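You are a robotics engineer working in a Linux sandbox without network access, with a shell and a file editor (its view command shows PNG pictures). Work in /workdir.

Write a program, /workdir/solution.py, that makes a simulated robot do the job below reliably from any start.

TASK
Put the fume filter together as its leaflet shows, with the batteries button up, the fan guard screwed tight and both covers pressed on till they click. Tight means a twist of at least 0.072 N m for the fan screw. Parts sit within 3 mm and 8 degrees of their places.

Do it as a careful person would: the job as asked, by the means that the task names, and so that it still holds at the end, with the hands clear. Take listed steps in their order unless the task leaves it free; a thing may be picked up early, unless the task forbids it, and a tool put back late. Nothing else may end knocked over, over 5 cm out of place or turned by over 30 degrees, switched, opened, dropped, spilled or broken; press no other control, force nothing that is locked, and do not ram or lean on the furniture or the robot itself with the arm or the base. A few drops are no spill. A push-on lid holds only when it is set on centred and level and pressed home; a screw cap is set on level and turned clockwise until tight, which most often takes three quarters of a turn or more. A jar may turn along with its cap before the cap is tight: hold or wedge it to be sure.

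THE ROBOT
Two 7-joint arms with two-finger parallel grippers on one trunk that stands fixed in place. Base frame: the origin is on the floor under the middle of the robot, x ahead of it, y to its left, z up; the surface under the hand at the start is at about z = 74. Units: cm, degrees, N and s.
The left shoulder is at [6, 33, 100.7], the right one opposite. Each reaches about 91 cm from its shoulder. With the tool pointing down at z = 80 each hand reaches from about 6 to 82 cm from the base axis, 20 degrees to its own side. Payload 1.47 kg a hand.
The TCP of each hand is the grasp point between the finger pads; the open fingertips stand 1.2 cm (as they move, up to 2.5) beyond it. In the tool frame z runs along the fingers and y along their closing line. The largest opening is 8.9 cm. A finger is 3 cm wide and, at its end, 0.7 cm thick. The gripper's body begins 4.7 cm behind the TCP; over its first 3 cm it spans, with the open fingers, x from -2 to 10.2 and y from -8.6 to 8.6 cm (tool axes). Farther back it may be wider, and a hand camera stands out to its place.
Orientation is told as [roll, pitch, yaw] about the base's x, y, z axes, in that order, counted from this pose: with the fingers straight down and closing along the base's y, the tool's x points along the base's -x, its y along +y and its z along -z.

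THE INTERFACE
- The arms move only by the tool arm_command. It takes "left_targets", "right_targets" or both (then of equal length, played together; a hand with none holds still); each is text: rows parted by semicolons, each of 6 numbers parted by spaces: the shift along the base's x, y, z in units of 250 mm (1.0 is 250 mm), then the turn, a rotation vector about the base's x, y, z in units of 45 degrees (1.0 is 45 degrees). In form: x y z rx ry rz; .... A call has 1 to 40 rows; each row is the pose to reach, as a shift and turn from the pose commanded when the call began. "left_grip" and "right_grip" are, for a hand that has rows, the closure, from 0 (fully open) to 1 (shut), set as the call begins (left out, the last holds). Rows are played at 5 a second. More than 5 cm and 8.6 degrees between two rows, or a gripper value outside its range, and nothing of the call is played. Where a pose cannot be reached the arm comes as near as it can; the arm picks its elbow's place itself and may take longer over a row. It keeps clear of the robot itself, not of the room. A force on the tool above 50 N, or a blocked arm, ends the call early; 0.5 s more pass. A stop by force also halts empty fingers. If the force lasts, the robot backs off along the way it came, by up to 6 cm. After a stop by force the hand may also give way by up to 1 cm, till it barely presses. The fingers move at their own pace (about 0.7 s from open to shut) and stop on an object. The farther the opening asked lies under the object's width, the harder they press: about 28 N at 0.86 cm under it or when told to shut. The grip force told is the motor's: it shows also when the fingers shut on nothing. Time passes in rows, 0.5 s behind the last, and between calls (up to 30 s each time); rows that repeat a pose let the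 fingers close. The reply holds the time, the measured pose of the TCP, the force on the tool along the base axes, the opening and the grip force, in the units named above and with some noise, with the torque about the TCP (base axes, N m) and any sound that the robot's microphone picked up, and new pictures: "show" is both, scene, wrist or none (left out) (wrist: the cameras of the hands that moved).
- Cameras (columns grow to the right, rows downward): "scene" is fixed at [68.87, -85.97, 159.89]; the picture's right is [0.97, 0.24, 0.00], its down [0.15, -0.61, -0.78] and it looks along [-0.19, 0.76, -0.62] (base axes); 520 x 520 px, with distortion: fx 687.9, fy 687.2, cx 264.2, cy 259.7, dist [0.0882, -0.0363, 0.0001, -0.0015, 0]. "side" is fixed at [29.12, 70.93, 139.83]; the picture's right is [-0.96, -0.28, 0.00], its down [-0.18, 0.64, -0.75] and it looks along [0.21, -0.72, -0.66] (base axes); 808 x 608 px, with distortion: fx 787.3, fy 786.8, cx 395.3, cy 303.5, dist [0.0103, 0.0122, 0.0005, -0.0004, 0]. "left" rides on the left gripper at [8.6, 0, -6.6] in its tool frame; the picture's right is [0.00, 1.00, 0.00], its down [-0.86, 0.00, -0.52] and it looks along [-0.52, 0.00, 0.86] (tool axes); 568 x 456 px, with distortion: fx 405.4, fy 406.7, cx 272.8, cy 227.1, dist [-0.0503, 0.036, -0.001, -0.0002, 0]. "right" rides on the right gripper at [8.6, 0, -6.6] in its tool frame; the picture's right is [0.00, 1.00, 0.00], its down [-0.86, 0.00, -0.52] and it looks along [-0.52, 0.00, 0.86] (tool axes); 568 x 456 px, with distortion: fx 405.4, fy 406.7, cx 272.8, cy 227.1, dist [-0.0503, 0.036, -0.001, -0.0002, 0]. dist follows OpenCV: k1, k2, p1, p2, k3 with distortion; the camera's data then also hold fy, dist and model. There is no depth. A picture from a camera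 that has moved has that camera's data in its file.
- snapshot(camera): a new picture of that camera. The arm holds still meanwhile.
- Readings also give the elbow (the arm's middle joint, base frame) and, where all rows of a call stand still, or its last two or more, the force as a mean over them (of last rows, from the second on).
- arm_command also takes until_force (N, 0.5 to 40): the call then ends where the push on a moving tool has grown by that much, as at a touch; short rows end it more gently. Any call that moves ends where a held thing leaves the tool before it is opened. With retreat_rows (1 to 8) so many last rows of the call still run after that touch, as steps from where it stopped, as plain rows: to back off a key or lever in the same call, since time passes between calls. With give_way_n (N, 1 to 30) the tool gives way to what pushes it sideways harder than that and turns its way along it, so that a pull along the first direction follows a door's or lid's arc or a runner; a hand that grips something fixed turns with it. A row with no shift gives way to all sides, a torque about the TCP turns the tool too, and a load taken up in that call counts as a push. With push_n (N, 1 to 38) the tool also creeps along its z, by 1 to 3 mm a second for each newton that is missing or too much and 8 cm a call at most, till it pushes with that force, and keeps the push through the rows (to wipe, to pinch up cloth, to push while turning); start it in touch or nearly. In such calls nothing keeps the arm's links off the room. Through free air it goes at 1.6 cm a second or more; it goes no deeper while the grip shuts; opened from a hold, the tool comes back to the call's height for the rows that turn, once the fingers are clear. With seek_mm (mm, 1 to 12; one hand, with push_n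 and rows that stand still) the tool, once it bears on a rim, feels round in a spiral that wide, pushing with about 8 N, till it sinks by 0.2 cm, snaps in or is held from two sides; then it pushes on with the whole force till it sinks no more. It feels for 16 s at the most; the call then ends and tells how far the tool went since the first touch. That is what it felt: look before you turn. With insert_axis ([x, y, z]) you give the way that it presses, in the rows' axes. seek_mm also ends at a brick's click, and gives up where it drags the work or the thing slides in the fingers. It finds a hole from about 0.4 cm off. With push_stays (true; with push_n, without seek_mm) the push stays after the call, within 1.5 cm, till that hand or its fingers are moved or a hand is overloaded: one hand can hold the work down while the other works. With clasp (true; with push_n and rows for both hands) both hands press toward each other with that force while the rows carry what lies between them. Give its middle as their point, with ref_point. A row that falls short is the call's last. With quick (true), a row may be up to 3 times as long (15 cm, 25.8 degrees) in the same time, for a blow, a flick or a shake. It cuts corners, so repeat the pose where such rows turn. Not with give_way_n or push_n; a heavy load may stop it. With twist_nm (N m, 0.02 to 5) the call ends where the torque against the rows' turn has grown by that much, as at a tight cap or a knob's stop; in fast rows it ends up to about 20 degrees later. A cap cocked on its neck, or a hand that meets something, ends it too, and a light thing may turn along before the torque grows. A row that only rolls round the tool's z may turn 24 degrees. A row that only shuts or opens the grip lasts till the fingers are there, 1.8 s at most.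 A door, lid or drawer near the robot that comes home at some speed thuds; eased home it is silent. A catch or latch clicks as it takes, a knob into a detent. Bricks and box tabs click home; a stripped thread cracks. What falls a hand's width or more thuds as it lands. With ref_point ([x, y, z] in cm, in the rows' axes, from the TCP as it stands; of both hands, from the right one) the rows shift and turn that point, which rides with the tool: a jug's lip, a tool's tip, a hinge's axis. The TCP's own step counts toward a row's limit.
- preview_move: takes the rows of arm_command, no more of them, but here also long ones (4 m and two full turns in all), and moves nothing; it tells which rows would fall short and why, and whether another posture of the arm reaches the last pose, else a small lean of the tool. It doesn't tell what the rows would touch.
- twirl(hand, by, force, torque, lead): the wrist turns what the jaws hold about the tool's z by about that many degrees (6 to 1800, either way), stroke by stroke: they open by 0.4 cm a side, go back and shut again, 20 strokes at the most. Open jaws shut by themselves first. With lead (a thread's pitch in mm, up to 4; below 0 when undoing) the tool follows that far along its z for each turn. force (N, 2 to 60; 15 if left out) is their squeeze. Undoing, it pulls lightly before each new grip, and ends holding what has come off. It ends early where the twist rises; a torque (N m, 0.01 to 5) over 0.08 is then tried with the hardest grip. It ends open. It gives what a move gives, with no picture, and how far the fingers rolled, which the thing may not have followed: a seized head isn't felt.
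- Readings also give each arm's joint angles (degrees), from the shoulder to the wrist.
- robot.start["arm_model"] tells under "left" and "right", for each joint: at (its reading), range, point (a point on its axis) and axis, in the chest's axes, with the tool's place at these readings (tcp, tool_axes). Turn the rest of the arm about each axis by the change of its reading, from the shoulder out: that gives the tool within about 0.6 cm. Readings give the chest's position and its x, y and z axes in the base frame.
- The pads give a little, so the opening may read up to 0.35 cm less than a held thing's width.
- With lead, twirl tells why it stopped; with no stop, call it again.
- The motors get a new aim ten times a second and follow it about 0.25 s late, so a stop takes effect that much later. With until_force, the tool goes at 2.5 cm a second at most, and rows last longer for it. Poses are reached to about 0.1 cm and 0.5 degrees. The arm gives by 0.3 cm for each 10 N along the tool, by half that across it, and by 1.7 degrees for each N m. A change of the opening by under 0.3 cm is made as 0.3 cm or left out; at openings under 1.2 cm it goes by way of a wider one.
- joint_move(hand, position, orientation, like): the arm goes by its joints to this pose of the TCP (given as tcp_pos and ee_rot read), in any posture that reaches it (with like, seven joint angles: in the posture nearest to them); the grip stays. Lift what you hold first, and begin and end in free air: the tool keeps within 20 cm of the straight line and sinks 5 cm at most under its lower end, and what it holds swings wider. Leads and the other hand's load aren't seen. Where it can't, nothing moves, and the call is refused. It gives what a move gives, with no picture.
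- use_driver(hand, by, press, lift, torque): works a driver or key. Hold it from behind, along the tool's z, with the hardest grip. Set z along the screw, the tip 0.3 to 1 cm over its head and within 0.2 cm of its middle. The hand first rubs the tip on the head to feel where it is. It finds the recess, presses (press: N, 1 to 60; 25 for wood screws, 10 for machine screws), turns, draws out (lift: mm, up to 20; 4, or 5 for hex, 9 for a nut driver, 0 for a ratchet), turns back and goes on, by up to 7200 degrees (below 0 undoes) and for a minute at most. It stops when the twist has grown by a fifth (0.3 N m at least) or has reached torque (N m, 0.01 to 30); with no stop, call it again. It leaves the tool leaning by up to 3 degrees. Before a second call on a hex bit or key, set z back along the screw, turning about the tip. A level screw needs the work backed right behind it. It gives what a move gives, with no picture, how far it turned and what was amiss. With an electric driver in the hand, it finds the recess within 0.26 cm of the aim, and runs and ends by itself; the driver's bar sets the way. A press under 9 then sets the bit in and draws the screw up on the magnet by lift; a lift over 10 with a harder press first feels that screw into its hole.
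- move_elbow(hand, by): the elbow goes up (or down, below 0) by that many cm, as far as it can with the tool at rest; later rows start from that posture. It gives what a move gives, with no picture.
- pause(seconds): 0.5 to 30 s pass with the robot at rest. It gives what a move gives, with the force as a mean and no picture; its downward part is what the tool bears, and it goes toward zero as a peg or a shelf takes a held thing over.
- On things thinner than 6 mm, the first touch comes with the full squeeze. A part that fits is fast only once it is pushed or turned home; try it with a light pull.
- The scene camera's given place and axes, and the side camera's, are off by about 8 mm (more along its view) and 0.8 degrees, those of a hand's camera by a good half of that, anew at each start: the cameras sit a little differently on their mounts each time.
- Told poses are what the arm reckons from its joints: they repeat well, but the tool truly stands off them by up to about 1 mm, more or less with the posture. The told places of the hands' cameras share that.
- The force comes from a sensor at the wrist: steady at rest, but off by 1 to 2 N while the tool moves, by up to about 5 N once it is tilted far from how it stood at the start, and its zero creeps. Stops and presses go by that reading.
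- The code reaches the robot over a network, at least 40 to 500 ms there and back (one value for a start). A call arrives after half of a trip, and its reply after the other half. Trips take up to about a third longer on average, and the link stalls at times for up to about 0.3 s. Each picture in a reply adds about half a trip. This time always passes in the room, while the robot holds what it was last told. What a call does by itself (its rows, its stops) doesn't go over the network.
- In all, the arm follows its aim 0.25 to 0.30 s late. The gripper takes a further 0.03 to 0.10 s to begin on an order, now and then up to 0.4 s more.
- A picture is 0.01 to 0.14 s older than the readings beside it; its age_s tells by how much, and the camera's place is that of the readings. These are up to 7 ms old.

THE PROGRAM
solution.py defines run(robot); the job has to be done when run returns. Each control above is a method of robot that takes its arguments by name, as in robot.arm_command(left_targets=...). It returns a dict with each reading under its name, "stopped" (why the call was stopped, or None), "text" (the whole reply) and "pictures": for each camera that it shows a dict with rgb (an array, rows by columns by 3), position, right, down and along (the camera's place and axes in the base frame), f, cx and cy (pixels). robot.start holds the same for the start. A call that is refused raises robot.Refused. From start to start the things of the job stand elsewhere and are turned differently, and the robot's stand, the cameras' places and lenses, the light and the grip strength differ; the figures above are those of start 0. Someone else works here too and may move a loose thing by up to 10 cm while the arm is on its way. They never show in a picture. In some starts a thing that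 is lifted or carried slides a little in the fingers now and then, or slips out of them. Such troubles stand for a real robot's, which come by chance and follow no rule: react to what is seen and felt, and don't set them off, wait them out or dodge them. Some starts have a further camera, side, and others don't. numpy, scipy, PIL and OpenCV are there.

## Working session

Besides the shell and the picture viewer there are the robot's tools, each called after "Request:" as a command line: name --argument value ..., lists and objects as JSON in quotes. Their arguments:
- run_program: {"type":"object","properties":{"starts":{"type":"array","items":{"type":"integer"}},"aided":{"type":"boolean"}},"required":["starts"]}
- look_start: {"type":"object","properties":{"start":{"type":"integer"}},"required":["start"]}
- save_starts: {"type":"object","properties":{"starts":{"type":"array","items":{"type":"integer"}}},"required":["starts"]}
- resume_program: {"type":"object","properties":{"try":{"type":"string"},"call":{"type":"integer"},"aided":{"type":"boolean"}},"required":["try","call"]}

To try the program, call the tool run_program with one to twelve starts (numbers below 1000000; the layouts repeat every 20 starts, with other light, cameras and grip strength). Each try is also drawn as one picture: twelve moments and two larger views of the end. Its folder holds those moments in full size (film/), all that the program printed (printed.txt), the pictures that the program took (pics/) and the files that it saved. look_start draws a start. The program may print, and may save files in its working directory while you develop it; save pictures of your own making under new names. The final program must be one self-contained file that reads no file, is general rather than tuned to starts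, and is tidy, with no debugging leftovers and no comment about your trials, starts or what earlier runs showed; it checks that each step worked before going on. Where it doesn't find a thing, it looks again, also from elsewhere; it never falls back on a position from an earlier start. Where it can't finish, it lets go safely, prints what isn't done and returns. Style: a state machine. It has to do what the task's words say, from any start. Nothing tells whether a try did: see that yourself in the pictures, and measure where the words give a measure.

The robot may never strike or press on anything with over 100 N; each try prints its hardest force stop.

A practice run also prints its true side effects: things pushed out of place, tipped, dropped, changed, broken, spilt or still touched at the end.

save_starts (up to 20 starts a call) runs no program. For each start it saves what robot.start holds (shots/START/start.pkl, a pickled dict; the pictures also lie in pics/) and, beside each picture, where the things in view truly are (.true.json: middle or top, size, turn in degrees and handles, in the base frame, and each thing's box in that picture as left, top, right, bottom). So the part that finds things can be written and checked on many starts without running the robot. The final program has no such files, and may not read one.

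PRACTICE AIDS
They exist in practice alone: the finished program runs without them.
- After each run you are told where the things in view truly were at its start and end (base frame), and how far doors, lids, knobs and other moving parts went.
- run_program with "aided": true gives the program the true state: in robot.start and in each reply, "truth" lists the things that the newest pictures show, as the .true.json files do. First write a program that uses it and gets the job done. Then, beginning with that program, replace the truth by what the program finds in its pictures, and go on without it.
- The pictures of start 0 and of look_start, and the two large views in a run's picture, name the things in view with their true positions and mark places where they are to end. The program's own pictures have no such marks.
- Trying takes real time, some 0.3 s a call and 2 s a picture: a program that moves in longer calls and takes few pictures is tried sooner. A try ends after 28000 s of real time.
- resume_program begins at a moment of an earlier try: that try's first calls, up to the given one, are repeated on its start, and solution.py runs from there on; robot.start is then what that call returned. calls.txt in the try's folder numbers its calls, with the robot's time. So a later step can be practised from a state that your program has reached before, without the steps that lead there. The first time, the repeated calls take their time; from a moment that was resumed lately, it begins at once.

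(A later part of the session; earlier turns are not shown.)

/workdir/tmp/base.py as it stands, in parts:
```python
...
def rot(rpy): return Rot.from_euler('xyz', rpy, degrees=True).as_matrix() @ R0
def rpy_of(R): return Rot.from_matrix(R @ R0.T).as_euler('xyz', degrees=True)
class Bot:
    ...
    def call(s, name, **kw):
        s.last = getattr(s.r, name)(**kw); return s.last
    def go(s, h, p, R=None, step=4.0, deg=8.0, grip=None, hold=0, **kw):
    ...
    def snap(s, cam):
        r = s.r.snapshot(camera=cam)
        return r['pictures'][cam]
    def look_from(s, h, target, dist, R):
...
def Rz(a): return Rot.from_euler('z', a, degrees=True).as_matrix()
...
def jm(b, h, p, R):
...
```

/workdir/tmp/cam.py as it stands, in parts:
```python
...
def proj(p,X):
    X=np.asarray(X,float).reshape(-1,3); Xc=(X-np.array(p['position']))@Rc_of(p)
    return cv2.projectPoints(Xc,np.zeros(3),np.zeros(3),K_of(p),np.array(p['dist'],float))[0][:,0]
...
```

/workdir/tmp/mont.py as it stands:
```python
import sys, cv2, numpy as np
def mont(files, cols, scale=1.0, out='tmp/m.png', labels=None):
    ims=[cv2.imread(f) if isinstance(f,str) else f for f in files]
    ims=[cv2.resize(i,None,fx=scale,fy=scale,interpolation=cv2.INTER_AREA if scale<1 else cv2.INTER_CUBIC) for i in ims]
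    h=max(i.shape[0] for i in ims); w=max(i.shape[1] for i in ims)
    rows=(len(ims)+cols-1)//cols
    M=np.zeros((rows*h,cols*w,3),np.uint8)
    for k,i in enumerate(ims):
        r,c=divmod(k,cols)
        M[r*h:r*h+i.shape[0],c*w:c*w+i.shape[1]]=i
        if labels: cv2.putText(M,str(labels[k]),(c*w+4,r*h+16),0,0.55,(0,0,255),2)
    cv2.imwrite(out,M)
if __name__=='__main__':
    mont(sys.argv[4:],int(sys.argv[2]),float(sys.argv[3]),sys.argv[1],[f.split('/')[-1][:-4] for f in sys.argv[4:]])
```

View /workdir/tmp/m.png

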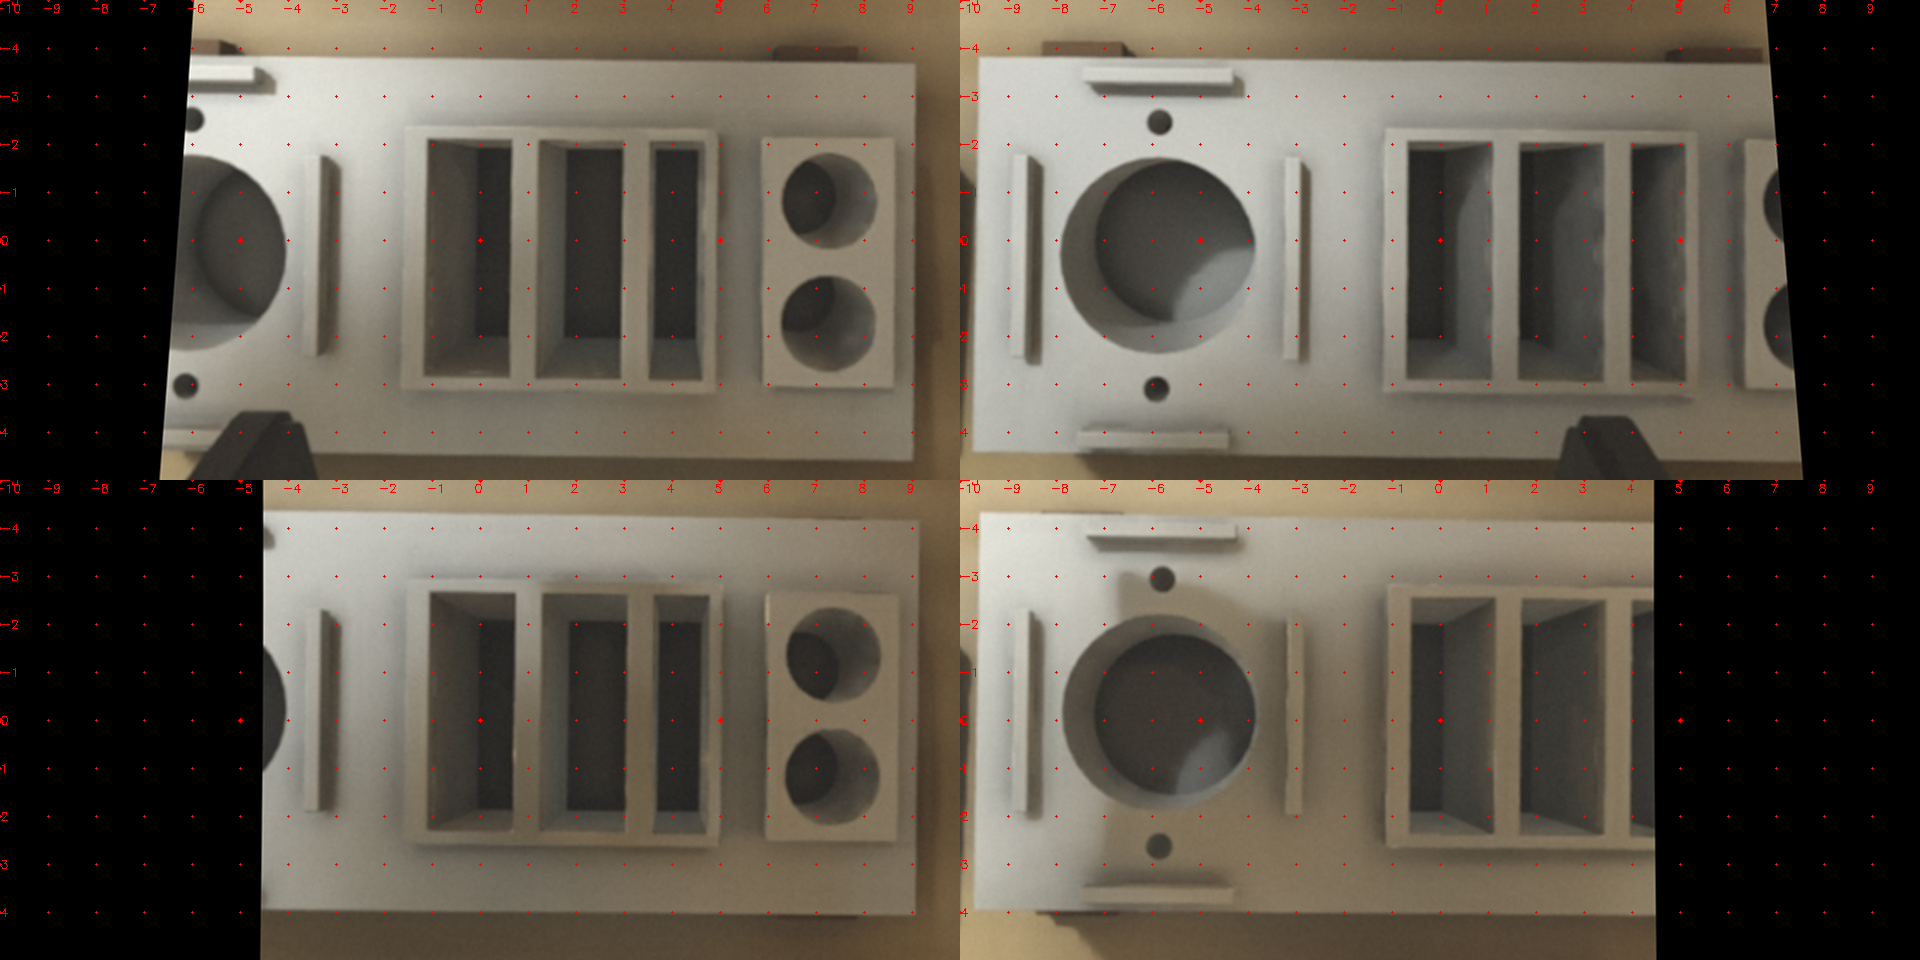

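```bash
cd /workdir; mkdir -p src; cat > src/a_geometry.py <<'E'
# --------------------------------------------------------------------------- geometry
# A pose is a 4 x 4 matrix. Lengths are in cm, angles in degrees.

X, Y, Z = np.eye(3)


def unit(v):
    v = np.asarray(v, float)
    return v / np.maximum(np.linalg.norm(v, axis=-1, keepdims=True), 1e-12)


def shift(x=0.0, y=0.0, z=0.0):
    pose = np.eye(4)
    pose[:3, 3] = x, y, z
    return pose


def turn(axis, degrees):
    pose = np.eye(4)
    pose[:3, :3] = cv2.Rodrigues(unit(axis) * math.radians(degrees))[0]
    return pose


def nudge(step):
    """The pose of six numbers: a shift and a rotation vector."""
    pose = shift(*step[:3])
    pose[:3, :3] = cv2.Rodrigues(np.radians(step[3:]))[0]
    return pose


def rotation_vector(matrix):
    return Rotation.from_matrix(matrix[:3, :3]).as_rotvec(degrees=True)


def inverse(pose):
    back = np.eye(4)
    back[:3, :3] = pose[:3, :3].T
    back[:3, 3] = -pose[:3, :3].T @ pose[:3, 3]
    return back


def place(pose, points):
    return np.asarray(points, float) @ pose[:3, :3].T + pose[:3, 3]


def placed_at(pose, point):
    """The same orientation at another point."""
    moved = pose.copy()
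    moved[:3, 3] = point
    return moved


def raised(pose, height):
    return shift(z=height) @ pose


def frame(z_axis, y_hint, origin=(0, 0, 0)):
    z_axis = unit(z_axis)
    x_axis = unit(np.cross(y_hint, z_axis))
    pose = shift(*origin)
    pose[:3, :3] = np.column_stack([x_axis, np.cross(z_axis, x_axis), z_axis])
    return pose


def angle_between(a, b):
    return math.degrees(math.acos(np.clip(np.dot(unit(a), unit(b)), -1.0, 1.0)))


def distance(pose_a, pose_b):
    return float(np.linalg.norm(pose_a[:3, 3] - pose_b[:3, 3]))


DOWN = turn(Y, 180)  # the tool at roll, pitch and yaw zero
CUBE = np.array(list(itertools.product((-1.0, 1.0), repeat=3)))


class Boxes:
    """Oriented boxes: middles (n, 3), axes (n, 3, 3) as columns, half sizes (n, 3)."""

    def __init__(self, middles=(), axes=(), halves=()):
        self.middles = np.reshape(middles, (-1, 3)).astype(float)
        self.axes = np.reshape(axes, (-1, 3, 3)).astype(float)
        self.halves = np.reshape(halves, (-1, 3)).astype(float)

    @classmethod
    def spanning(cls, *spans):
        """Boxes along the axes, each given as (x0, x1, y0, y1, z0, z1)."""
        ends = np.reshape(spans, (-1, 3, 2))
        return cls(ends.mean(2), [np.eye(3)] * len(ends), np.abs(np.diff(ends)) / 2)

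    @classmethod
    def bar(cls, start, end, half_width, half_depth, side=X):
        """A box from one point to another, half_depth thick toward side."""
        axes = frame(np.subtract(end, start), side)[:3, :3]
        length = np.linalg.norm(np.subtract(end, start))
        return cls(np.add(start, end) / 2, axes, (half_width, half_depth, length / 2))

    @classmethod
    def rod(cls, radius, low, high):
        """A six-sided prism round the z axis."""
        slab = cls.spanning((-radius, radius, -0.5 * radius, 0.5 * radius, low, high))
        return slab + slab.at(turn(Z, 60)) + slab.at(turn(Z, 120))

    def __add__(self, other):
        return Boxes(np.r_[self.middles, other.middles], np.r_[self.axes, other.axes],
                     np.r_[self.halves, other.halves])

    def at(self, pose):
        return Boxes(place(pose, self.middles), pose[:3, :3] @ self.axes, self.halves)

    def grown(self, margin):
        return Boxes(self.middles, self.axes, self.halves + margin)

    def corners(self):
        return self.middles[:, None] + (CUBE * self.halves[:, None]) @ self.axes.swapaxes(1, 2)

    def gap(self, other, far=3.0):
        """The least distance to the other boxes, up to far; below zero where they overlap."""
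        apart = other.middles[None] - self.middles[:, None]
        spans = [np.abs(b.axes) @ b.halves[..., None] for b in (self, other)]
        near = (np.abs(apart) < spans[0][:, None, :, 0] + spans[1][None, :, :, 0] + far).all(2)
        mine, theirs = np.nonzero(near)
        if not len(mine):
            return far
        a, b = self.axes[mine].swapaxes(1, 2), other.axes[theirs].swapaxes(1, 2)
        crossed = unit(np.cross(a[:, :, None], b[:, None]).reshape(-1, 9, 3) + 1e-9)
        tests = np.concatenate([a, b, crossed], 1)
        gaps = (np.abs(tests @ apart[mine, theirs][..., None])
                - np.abs(tests @ self.axes[mine]) @ self.halves[mine][..., None]
                - np.abs(tests @ other.axes[theirs]) @ other.halves[theirs][..., None])
        return min(far, float(gaps.max(1).min()))

    def hide(self, eye, points):
        """Which points lie behind or in one of the boxes, as seen from eye."""
        if not len(self.middles) or not len(points):
            return np.zeros(len(points), bool)
        origin = (eye - self.middles)[:, None] @ self.axes
        ray = (points - eye)[None] @ self.axes
        ray = np.where(np.abs(ray) < 1e-9, 1e-9, ray)
        one, two = (-self.halves[:, None] - origin) / ray, (self.halves[:, None] - origin) / ray
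        enter, leave = np.minimum(one, two).max(2), np.maximum(one, two).min(2)
        return ((enter < leave) & (enter < 1) & (leave > 0)).any(0)


E
cat > src/b_robot_model.py <<'E'
# --------------------------------------------------------------------------- the robot's shape

HANDS = ("right", "left")
SIDE = {"right": -1.0, "left": 1.0}
OPEN = 8.89
PAD_HALF = 1.5
LENS = frame((-0.5158, 0, 0.8567), (-0.8567, 0, -0.5158), (8.6, 0, -6.6))  # camera in the tool
UPPER_ARM, FOREARM, WRIST_OFFSET, WRIST_TO_TCP = (5.25, 29.3), (-7.75, 34.25), 7.6, 24.7
JOINT_RANGE = np.array([[-170, 170], [-110, 112], [-170, 170], [32, 170],
                        [-170, 170], [14, 165], [-168, 168]])


def fingertip(width):
    """How far the fingertips stand beyond the TCP at an opening."""
    return math.sqrt(5.5 ** 2 - (width / 2 - 0.9) ** 2) - 3.0


def finger_boxes(width):
    tip, inner = fingertip(width), width / 2
    boxes = Boxes()
    for side in (-1, 1):
        boxes += Boxes.spanning(
            (-1.55, 1.55, side * inner, side * (inner + 0.72), tip - 1.2, tip),
            (-1.6, 1.6, side * inner, side * (inner + 1.35), tip - 4.4, tip - 1.2))
    return boxes


@functools.lru_cache(maxsize=256)
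def hand_boxes(width):
    """Fingers, their links, the gripper's body and the camera, in the tool frame."""
    tip, inner = fingertip(width), width / 2
    boxes = finger_boxes(width)
    for side in (-1, 1):
        boxes += Boxes.bar((0, side * (inner + 0.7), tip - 3.9),
                           (0, side * (inner + 3.0), tip - 6.6), 1.0, 1.6)
    return (boxes + Boxes.bar((3, 0, -12.8), (8.5, 0, -8.8), 0.7, 0.7, Y)
            + Boxes.spanning((-2.6, 2.6, -5.4, 5.4, -7.7, -4.7), (-3.8, 3.8, -5.4, 5.4, -19, -7.7),
                             (-6.1, -3.0, -2.5, 2.5, -12.3, -7.8))
            + Boxes.spanning((-1.5, 1.5, -1.3, 1.3, -3.0, 0.0)).at(LENS))


def posture(hand, tool):
    """Joint angles with the elbow up and the arm's joints in the room; None out of reach."""
    mirror = np.diag([1.0, -SIDE[hand], 1.0, 1.0])
    tool = mirror @ tool @ mirror
    shoulder, way = np.array([6.0, -33.0, 100.7]), tool[:3, 2]
    flange = tool[:3, 3] - WRIST_TO_TCP * way - shoulder
    upper, fore = math.hypot(*UPPER_ARM), math.hypot(*FOREARM)
    forearm = unit([flange[0], flange[1], -0.3 * np.linalg.norm(flange)])
    for _ in range(12):
        wrist = flange - WRIST_OFFSET * unit(forearm - forearm @ way * way)
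        span = min(np.linalg.norm(wrist), upper + fore - 1e-6)
        bend = math.acos(max(-1.0, (span ** 2 - upper ** 2 - fore ** 2) / (2 * upper * fore)))
        swing = math.atan2(wrist[1], wrist[0])
        lean = (math.atan2(math.hypot(*wrist[:2]), wrist[2])
                - math.atan2(fore * math.sin(bend), upper + fore * math.cos(bend)))
        pitch = lean + bend - math.atan2(*FOREARM)
        out = np.array([math.cos(swing), math.sin(swing), 0.0])
        forearm = unit(0.4 * forearm + math.sin(pitch) * out + math.cos(pitch) * Z)
    swing, pitch, lift = np.degrees([swing, pitch, lean - math.atan2(*UPPER_ARM)])
    rest = (turn(Y, -pitch) @ turn(Z, -swing) @ tool @ turn(Z, 180))[:3, :3]
    angles = np.r_[swing, lift, 0.0, pitch - lift, np.degrees(
        [math.atan2(rest[1, 2], rest[0, 2]), math.acos(min(1.0, rest[2, 2])),
         math.atan2(rest[2, 1], -rest[2, 0])])]
    if (angles < JOINT_RANGE[:, 0]).any() or (angles > JOINT_RANGE[:, 1]).any():
        return None
    elbow = upper * (math.sin(lean) * out + math.cos(lean) * Z)
    return angles, place(mirror, shoulder + np.array([elbow, wrist, flange]))


def arm_boxes(joints, tool):
    """Forearm and wrist, from the elbow, the wrist's middle and the last joint."""
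    elbow, wrist, flange = joints
    across = np.cross(flange - wrist, tool[:3, 2])
    return (Boxes.bar(elbow, wrist, 5.5, 5.5, across)
            + Boxes.bar(wrist - 4.5 * unit(flange - wrist), flange, 4.8, 7.0, across)
            + Boxes.bar(flange - 4 * tool[:3, 2], flange + 7 * tool[:3, 2], 4.2, 4.2, across))


E
cat > src/c_vision.py <<'E'
# --------------------------------------------------------------------------- pictures and edges

class View:
    """One picture of a hand camera, with where it was taken."""

    def __init__(self, picture, hand, tool, width, mounts):
        self.hand, self.tool, self.width, self.mounts = hand, tool, width, mounts
        self.rgb = picture["rgb"].astype(np.float32)
        self.told = frame(picture["along"], picture["down"], picture["position"])
        self.focal = np.array([picture["f"], picture.get("fy", picture["f"])])
        self.centre = np.array([picture["cx"], picture["cy"]])
        self.dist = np.array(picture.get("dist", np.zeros(5)), float)
        self.size = np.array(self.rgb.shape[1::-1])

    @property
    def pose(self):
        """The camera's pose, with the error of its mount taken out."""
        return self.told @ self.mounts[self.hand]

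    @property
    def eye(self):
        return self.pose[:3, 3]

    def project(self, points, camera=None):
        local = place(inverse(self.pose if camera is None else camera), points)
        flat = np.clip(local[..., :2] / np.maximum(local[..., 2:], 0.5), -1.5, 1.5)
        x, y = flat[..., 0], flat[..., 1]
        k1, k2, p1, p2, k3 = self.dist
        r2 = x * x + y * y
        radial = 1 + r2 * (k1 + r2 * (k2 + r2 * k3))
        bent = np.stack([x * radial + 2 * p1 * x * y + p2 * (r2 + 2 * x * x),
                         y * radial + 2 * p2 * x * y + p1 * (r2 + 2 * y * y)], -1)
        return bent * self.focal + self.centre

    def rays(self, pixels):
        matrix = np.array([[self.focal[0], 0, self.centre[0]],
                           [0, self.focal[1], self.centre[1]], [0, 0, 1]])
        flat = cv2.undistortPoints(np.reshape(pixels, (-1, 1, 2)).astype(float), matrix, self.dist)
        return unit(np.c_[flat[:, 0], np.ones(len(flat))]) @ self.pose[:3, :3].T

    def on_level(self, pixels, height):
        """Where the pixels' rays meet a level plane."""
        rays = self.rays(pixels)
        return self.eye + rays * (height - self.eye[2]) / np.minimum(rays[:, 2:], -0.05)

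    def sample(self, pixels, image=None):
        pixels = pixels.astype(np.float32)
        return cv2.remap(self.rgb if image is None else image, pixels[..., 0], pixels[..., 1],
                         cv2.INTER_LINEAR, borderMode=cv2.BORDER_REPLICATE)

    def inside(self, pixels, border=4):
        return ((pixels > border) & (pixels < self.size - 1 - border)).all(-1)

    def fingers(self, margin=0.2):
        return finger_boxes(self.width).grown(margin).at(self.tool)


class Edges:
    """Points on edges: each with the edge's way, the normals of the two faces that meet
    there, and the way to its darker side (zero where either side may be darker)."""

    def __init__(self, rows=()):
        self.rows = np.reshape(rows, (-1, 5, 3)).astype(float)
        self.points, self.ways, self.first, self.second, self.dark = self.rows.swapaxes(0, 1)

    def __add__(self, other):
        return Edges(np.r_[self.rows, other.rows])

    def at(self, pose):
        rows = self.rows @ pose[:3, :3].T
        rows[:, 0] += pose[:3, 3]
        return Edges(rows)

    @classmethod
    def line(cls, start, end, first, second, dark=(0, 0, 0), spacing=0.25):
        way = np.subtract(end, start)
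        length = np.linalg.norm(way)
        inset = min(0.15 / length, 0.3)
        steps = np.linspace(inset, 1 - inset, max(2, round(length / spacing)))
        return cls([(start + step * way, way / length, first, second, dark) for step in steps])

    @classmethod
    def ring(cls, middle, radius, dark=0.0, normal=Z, count=None):
        """A level circle; dark is 1 where its inside is darker, -1 where its outside is."""
        angles = np.linspace(0, 2 * np.pi, count or max(14, round(radius * 25)), endpoint=False)
        outs = np.c_[np.cos(angles), np.sin(angles), 0 * angles]
        return cls([(middle + radius * out, np.cross(Z, out), normal, normal, -dark * out)
                    for out in outs])

    @classmethod
    def rectangle(cls, middle, length, width, dark=0.0, normal=Z):
        """A level rectangle, dark as for a ring."""
        edges = cls()
        for out, along, reach, half in ((X, Y, length / 2, width / 2), (Y, X, width / 2, length / 2)):
            for side in (-1, 1):
                centre = middle + side * reach * out
                edges += cls.line(centre - half * along, centre + half * along,
                                  normal, normal, -dark * side * out)
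        return edges

    @classmethod
    def box(cls, size):
        half, edges = np.diag(size) / 2, cls()
        for axis in range(3):
            for one, two in itertools.product((-1, 1), repeat=2):
                a, b = one * half[axis - 1], two * half[axis - 2]
                edges += cls.line(a + b - half[axis], a + b + half[axis], unit(a), unit(b))
        return edges


@dataclass
class Marks:
    """Edge points of a model and where they were found in one view."""
    view: View
    points: np.ndarray
    pixels: np.ndarray
    normals: np.ndarray
    weights: np.ndarray

    def errors(self, pose, camera=None):
        """How far the model's points lie off the edges found, in pixels."""
        off = self.view.project(place(pose, self.points), camera) - self.pixels
        return (off * self.normals).sum(1)


def find_marks(view, edges, pose, reach, screens):
    """Looks across each visible edge of a model, up to reach pixels, for the picture's edge."""
    seen = edges.at(pose)
    sight = unit(view.eye - seen.points)
    facing = np.maximum((seen.first * sight).sum(1), (seen.second * sight).sum(1)) > 0.08
    pixels = view.project(seen.points)
    keep = facing & view.inside(pixels) & ~screens.hide(view.eye, seen.points)
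    keep &= np.linalg.norm(np.cross(seen.ways, sight), axis=1) > 0.25
    if not keep.any():
        return Marks(view, np.zeros((0, 3)), np.zeros((0, 2)), np.zeros((0, 2)), np.zeros(0))
    points, pixels = seen.points[keep], pixels[keep]
    ways = unit(view.project(points + 0.01 * seen.ways[keep]) - pixels)
    normals = ways[:, ::-1] * (1, -1)
    darker = np.sign(((view.project(points + 0.01 * seen.dark[keep]) - pixels) * normals).sum(1))
    steps = np.arange(-reach - 3, reach + 3.01, 0.5)
    across = pixels[:, None] + steps[None, :, None] * normals[:, None]
    profile = sum(view.sample(across + beside * ways[:, None]) for beside in (-2, -0.7, 0.7, 2)) / 4
    slope = 2 * ndimage.gaussian_filter1d(profile, 1.6, axis=1, order=1)
    strength = np.sqrt((slope ** 2).mean(2))
    strength[slope.sum(2) * darker[:, None] > 0] = 0
    peaks = (strength >= np.roll(strength, 1, 1)) & (strength > np.roll(strength, -1, 1))
    merit = np.sqrt(strength) * np.exp(-0.8 * (steps / reach) ** 2) * peaks * (np.abs(steps) <= reach)
    best, each = np.clip(merit.argmax(1), 1, len(steps) - 2), np.arange(len(points))
    before, top, after = (strength[each, best + k] for k in (-1, 0, 1))
    offset = steps[best] + 0.25 * np.clip((after - before) / (2 * top - before - after + 1e-6), -1, 1)
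    weights = np.clip((top - 0.6) / 2.5, 0, 1) * (merit[each, best] > 0)
    return Marks(view, edges.points[keep], pixels + offset[:, None] * normals, normals, weights)


def robust_solve(errors_of, weights, spreads, scale, prior=None, rounds=3):
    """Gauss-Newton for small steps that make the errors (pixels) least, with outliers
    beyond about scale left out. Each step is drawn to -prior as if known to its spread."""
    spreads = np.asarray(spreads, float)
    prior = np.zeros(len(spreads)) if prior is None else prior
    errors = errors_of(np.zeros(len(spreads)))
    slopes = np.column_stack([(errors_of(1e-3 * way) - errors) / 1e-3 for way in np.eye(len(spreads))])
    step = np.zeros(len(spreads))
    for _ in range(rounds):
        trust = weights / (1 + ((errors + slopes @ step) / scale) ** 2) ** 2
        step = np.linalg.solve(slopes.T * trust @ slopes + np.diag(spreads ** -2.0),
                               -slopes.T * trust @ errors - prior / spreads ** 2)
    return step


E
cat > src/head.py <<'E'
import functools
import itertools
import math
from dataclasses import dataclass, field

import cv2
import numpy as np
from scipy import ndimage
from scipy.spatial.transform import Rotation

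E
cat > tmp/lib.py <<'E'
import glob,sys,pickle,json,os
_src=''.join(open(f).read() for f in ['/workdir/src/head.py']+sorted(glob.glob('/workdir/src/[a-z]_*.py')))
open('/workdir/tmp/_all.py','w').write(_src)
from _all import *
from mont import mont
np.set_printoptions(precision=3,suppress=True,linewidth=200)
def tool_of(r,h):
    T=shift(*r[h+'_tcp_pos']); T[:3,:3]=Rotation.from_euler('xyz',r[h+'_ee_rot'],degrees=True).as_matrix()@DOWN[:3,:3]; return T
def bgr(v): return np.ascontiguousarray(v.rgb[...,::-1]).astype(np.uint8)
E
cat > tmp/fit_housing.py <<'E'
from lib import *
L=[r for r in pickle.load(open('../runs/006_start8/log.pkl','rb')) if r['tag']=='H']
mounts={h:np.eye(4) for h in HANDS}
V=[View(r['pictures'][h],h,tool_of(r,h),r[h+'_grip_width'],mounts) for r in L for h in r['pictures']]
names='fx fr sy sr cz s1 s2 s3 w1 w3 sl bx by br L W c0 c1 cw b0 b1 bw bz'.split()
g=np.array([5.6,2.0,2.7,.27,.35,-.05,-2.3,-4.2,1.7,1.1,4.7,-7.2,1.25,.95,18.4,8,1.15,-5.05,5.3,-5.9,-8.5,5.0,.35])
def edges(g):
    d=dict(zip(names,g)); A=np.array
    def rect(x,z,l,w,dark):
        rows=[]
        for out,al,re,ha in((X,Y,l/2,w/2),(Y,X,w/2,l/2)):
            for s in(-1,1):
                for t in np.linspace(-.8,.8,12): rows.append((A([x,0,z])+s*re*out+t*ha*al,al,Z,Z,-dark*s*out))
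        return Edges(rows)
    e=Edges.ring(A([d['fx'],0,0]),d['fr'],1,count=50)
    for s in(-1,1):
        e+=Edges.ring(A([d['fx'],s*d['sy'],0]),d['sr'],1,count=14)+Edges.ring(A([d['bx'],s*d['by'],d['bz']]),d['br'],1,count=24)
    e+=rect(d['s1'],d['cz'],d['w1'],d['sl'],1)+rect(d['s2'],d['cz'],d['w1'],d['sl'],1)+rect(d['s3'],d['cz'],d['w3'],d['sl'],1)
    e+=rect(0,0,d['L'],d['W'],0)
    e+=rect((d['c0']+d['c1'])/2,d['cz'],d['c0']-d['c1'],d['cw'],-1)+rect((d['b0']+d['b1'])/2,d['bz'],d['b0']-d['b1'],d['bw'],-1)
    return e
H=shift(51.5,-2.5,78.9)@turn(Z,-90)
own=[np.eye(4) for v in V]
for it,reach in enumerate((16,12,8,6,4,3,3,2,2,2,2)):
    free=it>=4
    E=edges(g); M=[]; idx=[]
    for v,o in zip(V,own):
        m=find_marks(v,E,o@H,reach,v.fingers(.5)); M.append(m)
        idx.append(np.array([np.argmin(np.linalg.norm(E.points-p,axis=1)) for p in m.points]))
    def errs(s):
        P=edges(g+s[18:18+len(g)]).points if s[18:18+len(g)].any() else E.points
        out=[]
        for k,(m,i) in enumerate(zip(M,idx)):
            j=HANDS.index(m.view.hand); m.points=P[i]
            b=18+len(g)+3*k
            out.append(m.errors(shift(*s[b:b+3])@own[k]@H@nudge(s[:6]),m.view.pose@nudge(s[6+6*j:12+6*j])))
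        return np.concatenate(out)
    w=np.concatenate([m.weights for m in M])
    sp=np.r_[[5]*18,[1 if free else 1e-4]*len(g),[0.002 if it>=7 else 1e-5]*(3*len(V))]
    pr=np.r_[np.zeros(18+len(g)),np.concatenate([o[:3,3] for o in own])]
    s=robust_solve(errs,w,sp,max(.7,reach/2),pr); e=errs(s)
    H=H@nudge(s[:6]); g=g+s[18:18+len(g)]
    for j,h in enumerate(HANDS): mounts[h]=mounts[h]@nudge(s[6+6*j:12+6*j])
    for k in range(len(V)): own[k]=shift(*s[18+len(g)+3*k:][:3])@own[k]
    print(reach,np.median(np.abs(e[w>.5])).round(3),(np.abs(e[w>.5])<1).mean().round(3),H[:3,3],rotation_vector(H@turn(Z,90)))
for h in HANDS: print(h,mounts[h][:3,3],rotation_vector(mounts[h]))
print({n:round(float(x),3) for n,x in zip(names,g)})
print(np.array([o[:3,3] for o in own]).T)
pickle.dump((mounts,H),open('cal8.pkl','wb'))
E
cd tmp; time python3 fit_housing.py
```

```text
16 2.322 0.238 [51.561 -2.366 78.579] [-0.189  0.248 -0.056]
12 2.131 0.247 [51.573 -2.305 78.414] [-0.334  0.058 -0.164]
8 1.815 0.286 [51.598 -2.295 78.42 ] [-0.411  0.061 -0.264]
6 1.469 0.353 [51.637 -2.291 78.433] [-0.422  0.201 -0.301]
4 0.931 0.529 [51.669 -2.376 78.417] [-0.064  0.126 -0.22 ]
3 0.749 0.62 [51.691 -2.436 78.397] [ 0.136  0.005 -0.093]
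3 0.686 0.651 [51.703 -2.472 78.381] [ 0.217 -0.124  0.012]
2 0.507 0.732 [51.71  -2.477 78.384] [ 0.216 -0.215  0.06 ]
2 0.488 0.739 [51.712 -2.478 78.405] [ 0.211 -0.239  0.065]
2 0.463 0.755 [51.713 -2.477 78.441] [ 0.21  -0.243  0.044]
2 0.436 0.771 [51.714 -2.475 78.472] [ 0.209 -0.242  0.017]
right [ 0.347 -0.06   0.867] [ 0.487 -0.107 -0.571]
left [0.05  0.285 0.643] [-0.167  0.086  1.8  ]
{'fx': 5.509, 'fr': 1.984, 'sy': 2.706, 'sr': 0.243, 'cz': 0.372, 's1': -0.29, 's2': -2.494, 's3': -4.401, 'w1': 1.68, 'w3': 1.079, 'sl': 4.701, 'bx': -7.407, 'by': 1.204, 'br': 0.935, 'L': 18.451, 'W': 8.019, 'c0': 1.006, 'c1': -5.196, 'cw': 5.192, 'b0': -6.103, 'b1': -8.701, 'bw': 4.89, 'bz': 0.374}
[[ 0.003  0.001 -0.002  0.001 -0.003  0.003 -0.001  0.001 -0.002 -0.002  0.002 -0.    -0.    -0.003  0.002  0.003 -0.001  0.    -0.     0.    -0.001 -0.     0.    -0.    -0.001 -0.001 -0.    -0.001
   0.    -0.     0.   ]
 [ 0.004  0.005  0.003 -0.004 -0.003  0.002  0.001 -0.003 -0.001 -0.     0.002 -0.    -0.    -0.002  0.001 -0.003 -0.001 -0.     0.    -0.    -0.    -0.     0.     0.     0.     0.     0.    -0.
   0.     0.    -0.001]
 [ 0.002  0.     0.    -0.    -0.001  0.001 -0.001  0.002  0.    -0.    -0.001 -0.    -0.    -0.001  0.002 -0.001 -0.001  0.     0.     0.    -0.    -0.     0.    -0.     0.     0.    -0.    -0.
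  -0.    -0.    -0.   ]]
real	0m9.233s
user	0m10.303s
sys	0m0.364s
```

```bash
cd /workdir; python3 - <<'E'
s=open('src/c_vision.py').read()
a=s.index('def find_marks'); b=s.index('def robust_solve')
s=s[:a]+'''def edge_strength(slope, darker):
    """The strength of colour slopes; zero where they darken toward the wrong side."""
    return np.sqrt((slope ** 2).mean(-1)) * (slope.sum(-1) * darker[:, None] <= 0)


def best_slide(view, pixels, normals, darker, slide):
    """The shift of up to slide pixels that lays the whole model best on the picture's edges."""
    steps = np.linspace(-slide, slide, 2 * math.ceil(slide / 1.5) + 1)
    shifts = np.stack(np.meshgrid(steps, steps), -1).reshape(-1, 2)
    some = slice(None, None, 1 + len(pixels) // 160)
    spots, normals = pixels[some, None] + shifts, normals[some, None]
    slope = (view.sample(spots + 1.2 * normals, view.soft)
             - view.sample(spots - 1.2 * normals, view.soft)) / 2.4
    strength = edge_strength(slope, darker[some])
    merit = (strength / (strength + 3)).mean(0) * (1 - 0.04 * (shifts ** 2).sum(1) / slide ** 2)
    return shifts[merit.argmax()]


def find_marks(view, edges, pose, reach, screens, slide=0):
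    """Looks across each visible edge of a model, up to reach pixels, for the picture's edge."""
    seen = edges.at(pose)
    sight = unit(view.eye - seen.points)
    facing = np.maximum((seen.first * sight).sum(1), (seen.second * sight).sum(1)) > 0.08
    pixels = view.project(seen.points)
    keep = facing & view.inside(pixels) & ~screens.hide(view.eye, seen.points)
    keep &= np.linalg.norm(np.cross(seen.ways, sight), axis=1) > 0.25
    if not keep.any():
        return Marks(view, np.zeros((0, 3)), np.zeros((0, 2)), np.zeros((0, 2)), np.zeros(0))
    points, pixels = seen.points[keep], pixels[keep]
    ways = unit(view.project(points + 0.01 * seen.ways[keep]) - pixels)
    normals = ways[:, ::-1] * (1, -1)
    darker = np.sign(((view.project(points + 0.01 * seen.dark[keep]) - pixels) * normals).sum(1))
    if slide:
        pixels = pixels + best_slide(view, pixels, normals, darker, slide)
    steps = np.arange(-reach - 3, reach + 3.01, 0.5)
    across = pixels[:, None] + steps[None, :, None] * normals[:, None]
    profile = sum(view.sample(across + beside * ways[:, None]) for beside in (-2, -0.7, 0.7, 2)) / 4
    strength = edge_strength(2 * ndimage.gaussian_filter1d(profile, 1.6, axis=1, order=1), darker)
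    peaks = (strength >= np.roll(strength, 1, 1)) & (strength > np.roll(strength, -1, 1))
    merit = np.sqrt(strength) * np.exp(-0.8 * (steps / reach) ** 2) * peaks * (np.abs(steps) <= reach)
    best, each = np.clip(merit.argmax(1), 1, len(steps) - 2), np.arange(len(points))
    before, top, after = (strength[each, best + k] for k in (-1, 0, 1))
    offset = steps[best] + 0.25 * np.clip((after - before) / (2 * top - before - after + 1e-6), -1, 1)
    weights = np.clip((top - 0.6) / 2.5, 0, 1) * (merit[each, best] > 0)
    return Marks(view, edges.points[keep], pixels + offset[:, None] * normals, normals, weights)


'''+s[b:]
s=s.replace('''        self.told = frame(''','''        self.soft = cv2.GaussianBlur(self.rgb, (0, 0), 1.0)
        self.told = frame(''')
open('src/c_vision.py','w').write(s)
s=open('tmp/fit_housing.py').read()
s=s.replace("enumerate((16,12,8,6,4,3,3,2,2,2,2))","enumerate((5,5,4,4,4,3,3,2,2,2,2))").replace("v.fingers(.5))","v.fingers(.5),[25,20,10,0][min(it,3)])").replace("max(.7,reach/2),pr)","[8,4,2][it] if it<3 else max(.7,reach/2),pr)").replace("[1 if free else 1e-4]","[1 if it>=2 else 1e-4]").replace("0.002 if it>=7","0.03 if it>=7")
s=s.replace("g=np.array([5.6,2.0,2.7,.27,.35,-.05,-2.3,-4.2,1.7,1.1,4.7,-7.2,1.25,.95,18.4,8,1.15,-5.05,5.3,-5.9,-8.5,5.0,.35])","g=np.array([5.5,2.0,2.7,.25,.37,-.25,-2.45,-4.35,1.7,1.1,4.7,-7.35,1.2,.95,18.4,8,1.0,-5.2,5.2,-6.05,-8.65,4.9,.37])")
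open('tmp/fit_housing.py','w').write(s)
E
cd tmp; time python3 fit_housing.py
```

```text
5 2.025 0.264 [51.523 -2.442 78.45 ] [ 0.064 -0.136 -0.041]
5 1.551 0.344 [51.482 -2.442 78.413] [-0.038 -0.213 -0.012]
4 0.579 0.605 [51.407 -2.465 78.455] [ 0.027 -0.082  0.002]
4 0.399 0.705 [51.401 -2.466 78.462] [ 0.011 -0.063 -0.044]
4 0.394 0.712 [51.401 -2.465 78.462] [ 0.001 -0.068 -0.047]
3 0.352 0.757 [51.399 -2.464 78.464] [-0.013 -0.035 -0.055]
3 0.353 0.756 [51.398 -2.464 78.465] [-0.016 -0.031 -0.058]
2 0.219 0.857 [51.408 -2.467 78.453] [ 0.016 -0.008  0.014]
2 0.223 0.855 [51.418 -2.469 78.447] [ 0.028 -0.014  0.095]
2 0.232 0.869 [51.43  -2.47  78.441] [ 0.034 -0.026  0.179]
2 0.226 0.887 [51.443 -2.47  78.435] [ 0.035 -0.038  0.276]
right [ 0.217 -0.096  0.895] [ 0.509  0.432 -1.761]
left [0.027 0.34  0.633] [ 0.053  0.293 -0.286]
{'fx': 5.509, 'fr': 1.982, 'sy': 2.703, 'sr': 0.243, 'cz': 0.38, 's1': -0.293, 's2': -2.494, 's3': -4.398, 'w1': 1.677, 'w3': 1.072, 'sl': 4.687, 'bx': -7.407, 'by': 1.202, 'br': 0.932, 'L': 18.445, 'W': 8.026, 'c0': 0.999, 'c1': -5.194, 'cw': 5.189, 'b0': -6.103, 'b1': -8.695, 'bw': 4.889, 'bz': 0.375}
[[ 0.107 -0.052  0.059 -0.07   0.057  0.138 -0.018 -0.017 -0.025  0.133  0.106  0.09  -0.    -0.068  0.074  0.096 -0.046 -0.015 -0.054 -0.027 -0.03  -0.017 -0.06  -0.027 -0.059 -0.058 -0.003 -0.064
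  -0.024 -0.076 -0.052]
 [ 0.044  0.01  -0.001 -0.017 -0.01   0.041  0.012 -0.012 -0.055 -0.069 -0.015  0.083  0.055 -0.035 -0.009 -0.058 -0.015 -0.016 -0.012  0.005  0.012  0.023  0.016 -0.003  0.012  0.012 -0.012  0.004
   0.007 -0.012  0.017]
 [ 0.037  0.005  0.007 -0.002 -0.014  0.021 -0.014 -0.013  0.035 -0.017 -0.03   0.001  0.01   0.007  0.002 -0.015 -0.009  0.005 -0.019 -0.003 -0.007 -0.002  0.012  0.001 -0.003  0.007 -0.007  0.007
   0.005 -0.007  0.   ]]
real	0m9.768s
user	0m10.970s
sys	0m0.545s
```

```bash
cd /workdir/tmp; python3 - <<'E'
s=open('fit_housing.py').read()
s=s.replace("H=shift(51.5,-2.5,78.9)","H=shift(51.5,-2.5,78.5)").replace("enumerate((5,5,4,4,4,3,3,2,2,2,2))","enumerate((5,5,4,4,4,3,3,3,3,3,2,2,2))").replace("[25,20,10,0][min(it,3)]","[25,20,10,8,8,8,8,0][min(it,7)]").replace("0.03 if it>=7","0.01 if it>=9").replace("[8,4,2][it] if it<3","[8,6,4,4,3,2][it] if it<6")
s+='''
ims=[]
for v,o in list(zip(V,own))[1:30:4]:
    im=bgr(v); im=cv2.resize(im,None,fx=1,fy=1)
    m=find_marks(v,edges(g),o@H,2,v.fingers(.5))
    for p,e in zip(v.project(place(o@H,m.points)),m.errors(o@H)): cv2.circle(im,(int(p[0]*16),int(p[1]*16)),12,(0,255,0) if abs(e)<.7 else (0,0,255),-1,16,4)
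    ims.append(im)
mont(ims,4,0.85,'m.png')
'''
open('fit_housing.py','w').write(s)
E
python3 fit_housing.py | tail -14
```

```text
3 0.346 0.754 [51.398 -2.464 78.465] [-0.019 -0.017 -0.058]
3 0.255 0.787 [51.409 -2.467 78.451] [ 0.013 -0.037  0.024]
2 0.234 0.818 [51.406 -2.466 78.453] [ 0.005 -0.01  -0.008]
2 0.23 0.822 [51.404 -2.466 78.454] [ 0.006 -0.004 -0.018]
2 0.227 0.825 [51.404 -2.466 78.453] [ 0.006 -0.002 -0.018]
right [ 0.291 -0.118  0.873] [ 0.412  0.204 -2.262]
left [0.049 0.346 0.605] [ 0.059  0.222 -0.006]
{'fx': 5.512, 'fr': 1.983, 'sy': 2.704, 'sr': 0.245, 'cz': 0.38, 's1': -0.291, 's2': -2.493, 's3': -4.4, 'w1': 1.677, 'w3': 1.069, 'sl': 4.689, 'bx': -7.41, 'by': 1.202, 'br': 0.933, 'L': 18.457, 'W': 8.03, 'c0': 1.002, 'c1': -5.195, 'cw': 5.192, 'b0': -6.105, 'b1': -8.699, 'bw': 4.895, 'bz': 0.378}
[[ 0.021 -0.009  0.009 -0.003  0.003  0.02   0.     0.    -0.001  0.001  0.015  0.02  -0.004 -0.003 -0.     0.019 -0.013 -0.006 -0.002 -0.006  0.    -0.004 -0.008 -0.012 -0.006 -0.012  0.011 -0.008
   0.001 -0.01  -0.013]
 [ 0.015  0.007 -0.003  0.003 -0.008  0.019  0.007 -0.002 -0.022 -0.024 -0.009  0.024  0.012 -0.011  0.001 -0.022 -0.012 -0.012 -0.004  0.005  0.005  0.01   0.008 -0.003  0.014  0.005 -0.018  0.002
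   0.005 -0.002  0.011]
 [ 0.014 -0.002  0.001 -0.    -0.005  0.005 -0.003  0.001  0.003 -0.008 -0.008  0.001  0.005 -0.006  0.001 -0.004 -0.007  0.001 -0.006  0.    -0.001  0.001  0.01   0.001  0.     0.004 -0.005  0.007
   0.    -0.003  0.   ]]
```

```bash
cd /workdir/tmp; cat > pnp.py <<'E'
exec(open('fit_housing.py').read().split('own=')[0])
g=np.array([5.5,2.0,2.7,.25,.4,-.3,-2.5,-4.4,1.7,1.1,4.7,-7.4,1.2,.95,18.4,8,1.0,-5.2,5.2,-6.1,-8.7,4.9,.4])
E=edges(g)
ims=[]
for v,r in zip(V,L):
    best=None
    for z0,rz in itertools.product((0,.4,.8),(-1,0,1)):
        C=nudge([0,0,z0,0,0,rz])
        for reach,slide in ((5,25),(4,8),(3,0),(3,0),(2,0),(2,0)):
            mounts[v.hand]=C
            m=find_marks(v,E,H,reach,v.fingers(.5),slide)
            s=robust_solve(lambda s:m.errors(H,v.told@C@nudge(s)),m.weights,[3]*6,30 if slide else reach/2.5)
            C=C@nudge(s)
        e=m.errors(H,v.told@C); sc=((np.abs(e)<.7)*m.weights).sum()/m.weights.sum()
        if best is None or sc>best[0]: best=(sc,C,np.median(np.abs(e)))
    print(v.hand,r[v.hand+'_ee_rot'],round(best[0],2),round(best[2],2),best[1][:3,3],rotation_vector(best[1]), (inverse(v.tool@LENS)@v.told)[:3,3])
E
python3 pnp.py
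```

```text
right [0.2, -0.2, 0.0] 0.96 0.23 [ 0.314 -0.23   0.749] [ 0.511 -0.14  -0.561] [ 0.013  0.018 -0.024]
right [0.1, 0.0, 0.0] 0.94 0.23 [ 0.336 -0.25   0.758] [ 0.399 -0.256 -0.647] [ 0.002  0.033 -0.015]
right [0.1, 0.0, -0.1] 0.99 0.19 [ 0.33  -0.153  0.727] [ 0.739 -0.151 -0.526] [ 0.067  0.036 -0.002]
right [0.0, 25.3, 0.0] 0.94 0.24 [ 0.353 -0.173  0.781] [ 0.875 -0.112 -0.671] [ 0.02   0.039 -0.044]
right [0.0, 25.2, 0.0] 0.99 0.26 [ 0.356 -0.162  0.758] [ 0.78  -0.114 -0.574] [ 0.06   0.036 -0.043]
right [0.0, -0.4, -44.9] 0.96 0.27 [ 0.148 -0.204  0.778] [ 0.34  -0.063 -0.538] [0.008 0.01  0.006]
right [0.1, 0.0, -89.9] 0.98 0.22 [ 0.192 -0.037  0.851] [ 0.401 -0.321 -0.646] [ 0.077 -0.053 -0.067]
right [0.1, 0.0, -89.9] 0.98 0.26 [ 0.216 -0.084  0.857] [ 0.318 -0.468 -0.748] [ 0.077 -0.027 -0.051]
right [0.1, 30.7, -90.3] 0.92 0.24 [ 0.289 -0.076  0.854] [ 0.68  -0.678 -0.744] [ 0.01  -0.025 -0.044]
right [0.1, 31.1, -89.8] 0.96 0.2 [ 0.262 -0.051  0.82 ] [ 0.858 -0.496 -0.67 ] [ 0.046 -0.045 -0.056]
right [0.0, -0.2, 179.7] 0.94 0.29 [ 0.326 -0.03   0.975] [-0.148  0.037 -0.425] [-0.026 -0.074 -0.103]
right [-0.1, 30.8, 179.9] 0.92 0.25 [ 0.412 -0.025  0.834] [ 0.331  0.176 -0.262] [-0.019 -0.112 -0.038]
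right [0.3, 31.4, -179.7] 0.95 0.24 [ 0.438 -0.096  0.826] [ 0.265  0.078 -0.243] [ 0.015 -0.068 -0.005]
right [0.0, 0.2, 90.0] 0.93 0.22 [0.416 0.025 0.812] [ 0.758  0.412 -0.318] [-0.04  -0.008 -0.051]
right [0.0, -0.4, 90.0] 0.96 0.21 [0.457 0.015 0.814] [ 0.715  0.337 -0.259] [-0.04   0.024 -0.009]
right [0.4, 31.3, 90.3] 0.9 0.27 [ 0.434 -0.027  0.786] [ 0.591  0.334 -0.414] [-0.033 -0.011 -0.073]
left [0.0, 0.0, -0.2] 0.91 0.29 [-0.019  0.307  0.626] [-0.458  0.384  0.032] [ 0.02  -0.122 -0.05 ]
left [0.0, 0.0, -0.2] 0.88 0.25 [-0.017  0.296  0.627] [-0.632  0.399  0.009] [ 0.01  -0.103 -0.062]
left [0.1, 0.0, -0.2] 0.96 0.29 [0.02  0.357 0.613] [-0.359  0.268  0.058] [ 0.041 -0.091 -0.043]
left [-0.3, 25.1, -0.1] 0.87 0.29 [0.007 0.409 0.562] [-0.123  0.251  0.031] [ 0.037 -0.089 -0.035]
left [0.4, 0.0, 44.9] 0.93 0.27 [0.054 0.277 0.593] [-0.388 -0.082 -0.149] [ 0.073 -0.066 -0.051]
left [0.0, 0.2, 90.0] 0.89 0.23 [-0.003  0.334  0.515] [ 0.016  0.046 -0.175] [0.07  0.015 0.009]
left [0.2, 0.0, 89.9] 0.93 0.27 [-0.087  0.359  0.542] [0.111 0.337 0.054] [ 0.088  0.002 -0.022]
left [0.2, 31.3, 90.3] 0.88 0.22 [-0.145  0.303  0.546] [ 0.002  0.553 -0.034] [0.083 0.04  0.007]
left [0.2, 30.8, 90.0] 0.9 0.27 [-0.157  0.241  0.564] [-0.167  0.609 -0.025] [ 0.063  0.048 -0.017]
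left [0.0, 0.1, 179.9] 0.93 0.27 [0.126 0.199 0.511] [-0.195  0.087 -0.107] [-0.015 -0.     0.017]
left [-0.1, 31.0, -179.7] 0.87 0.3 [0.104 0.269 0.531] [0.093 0.048 0.013] [-0.031  0.032  0.007]
left [0.5, 31.0, -179.8] 0.97 0.24 [0.178 0.245 0.593] [ 0.1   -0.146 -0.098] [-0.028  0.072 -0.024]
left [0.0, 0.3, -90.1] 0.94 0.27 [0.147 0.458 0.566] [ 0.229  0.216 -0.069] [-0.065 -0.039 -0.041]
left [0.1, -0.2, -90.0] 0.97 0.28 [0.199 0.436 0.559] [ 0.224  0.062 -0.077] [-0.079 -0.086 -0.006]
left [0.1, 30.9, -90.0] 0.93 0.34 [0.254 0.435 0.572] [ 0.204 -0.041 -0.061] [-0.079 -0.06  -0.001]
```

```bash
cd /workdir; cat tmp/base.py > solution.py; cat >> solution.py <<'E'
def run(robot):
    b = Bot(robot)
    out = open('out.txt', 'w')
    def show(tag, r):
        s = '%s t%.1f %s %s F%s' % (tag, r['time'], r['right_tcp_pos'], r['right_ee_rot'], r['right_force'])
        if r['pictures']:
            p = r['pictures']['right']; Rc = np.array([p['right'], p['down'], p['along']]).T
            Rl = np.array([[0,1,0],[-0.8567,0,-0.5158],[-0.5158,0,0.8567]]).T
            Rt = Rc @ Rl.T
            s += ' cam->tcp %s %s' % ((p['position'] - Rt @ [8.6, 0, -6.6]).round(3), rpy_of(Rt).round(2))
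        print(s, r['stopped'] or '', file=out)
    b.go('left', [35, 45, 105])
    for yaw in (0, -90, -180):
        show('jm', jm(b, 'right', [52, -5, 90], rot([0, 0, yaw])))
        show('still', b.call('arm_command', right_targets='0 0 0 0 0 0', show='wrist'))
        show('pause', b.call('pause', seconds=1))
        show('down5', b.call('arm_command', right_targets='0 0 -0.1 0 0 0; 0 0 -0.2 0 0 0', show='wrist'))
        show('pause', b.call('pause', seconds=1))
        show('still', b.call('arm_command', right_targets='0 0 0 0 0 0', show='wrist'))
        if yaw == -90:
            for k in range(6):
                show('+x.3mm', b.call('arm_command', right_targets='0.0012 0 0 0 0 0; 0.0012 0 0 0 0 0'))
            for k in range(4):
                show('-x.3mm', b.call('arm_command', right_targets='-0.0012 0 0 0 0 0; -0.0012 0 0 0 0 0'))
            for k in range(4):
                show('+y.3mm', b.call('arm_command', right_targets='0 0.0012 0 0 0 0; 0 0.0012 0 0 0 0'))
            for k in range(4):
                show('-z3mm', b.call('arm_command', right_targets='0 0 -0.012 0 0 0; 0 0 -0.012 0 0 0'))
        b.go('right', [52, -5, 90])
    # touch the board, upright and tilted
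    for pitch, g in ((0, 0.8), (45, 0.8), (-45, 0.8), (20, 0.8)):
        R = Rz(-90) @ rot([0, pitch, 0])
        b.go('right', b.pose('right')[0]*[1,1,0]+[0,0,90], grip=g, hold=3)
        jm(b, 'right', [47, -1, 88], R)
        b.go('right', [47, -1, 78.6])
        show('before', b.call('pause', seconds=0.5))
        r = b.go('right', [47, -1, 76.4], step=0.12, until_force=3); show('touch%d' % pitch, r); print(r['right_grip_width'], file=out)
        show('after', b.call('pause', seconds=0.5))
        show('up1', b.call('arm_command', right_targets='0 0 0.04 0 0 0; 0 0 0.04 0 0 0'))
    print(r['text'], file=out)
    b.go('right', b.pose('right')[0]*[1,1,0]+[0,0,90])
    out.close()
E
sed -i "s/^    print('jm', h.*$//" solution.py
```

```text
(no output)
```

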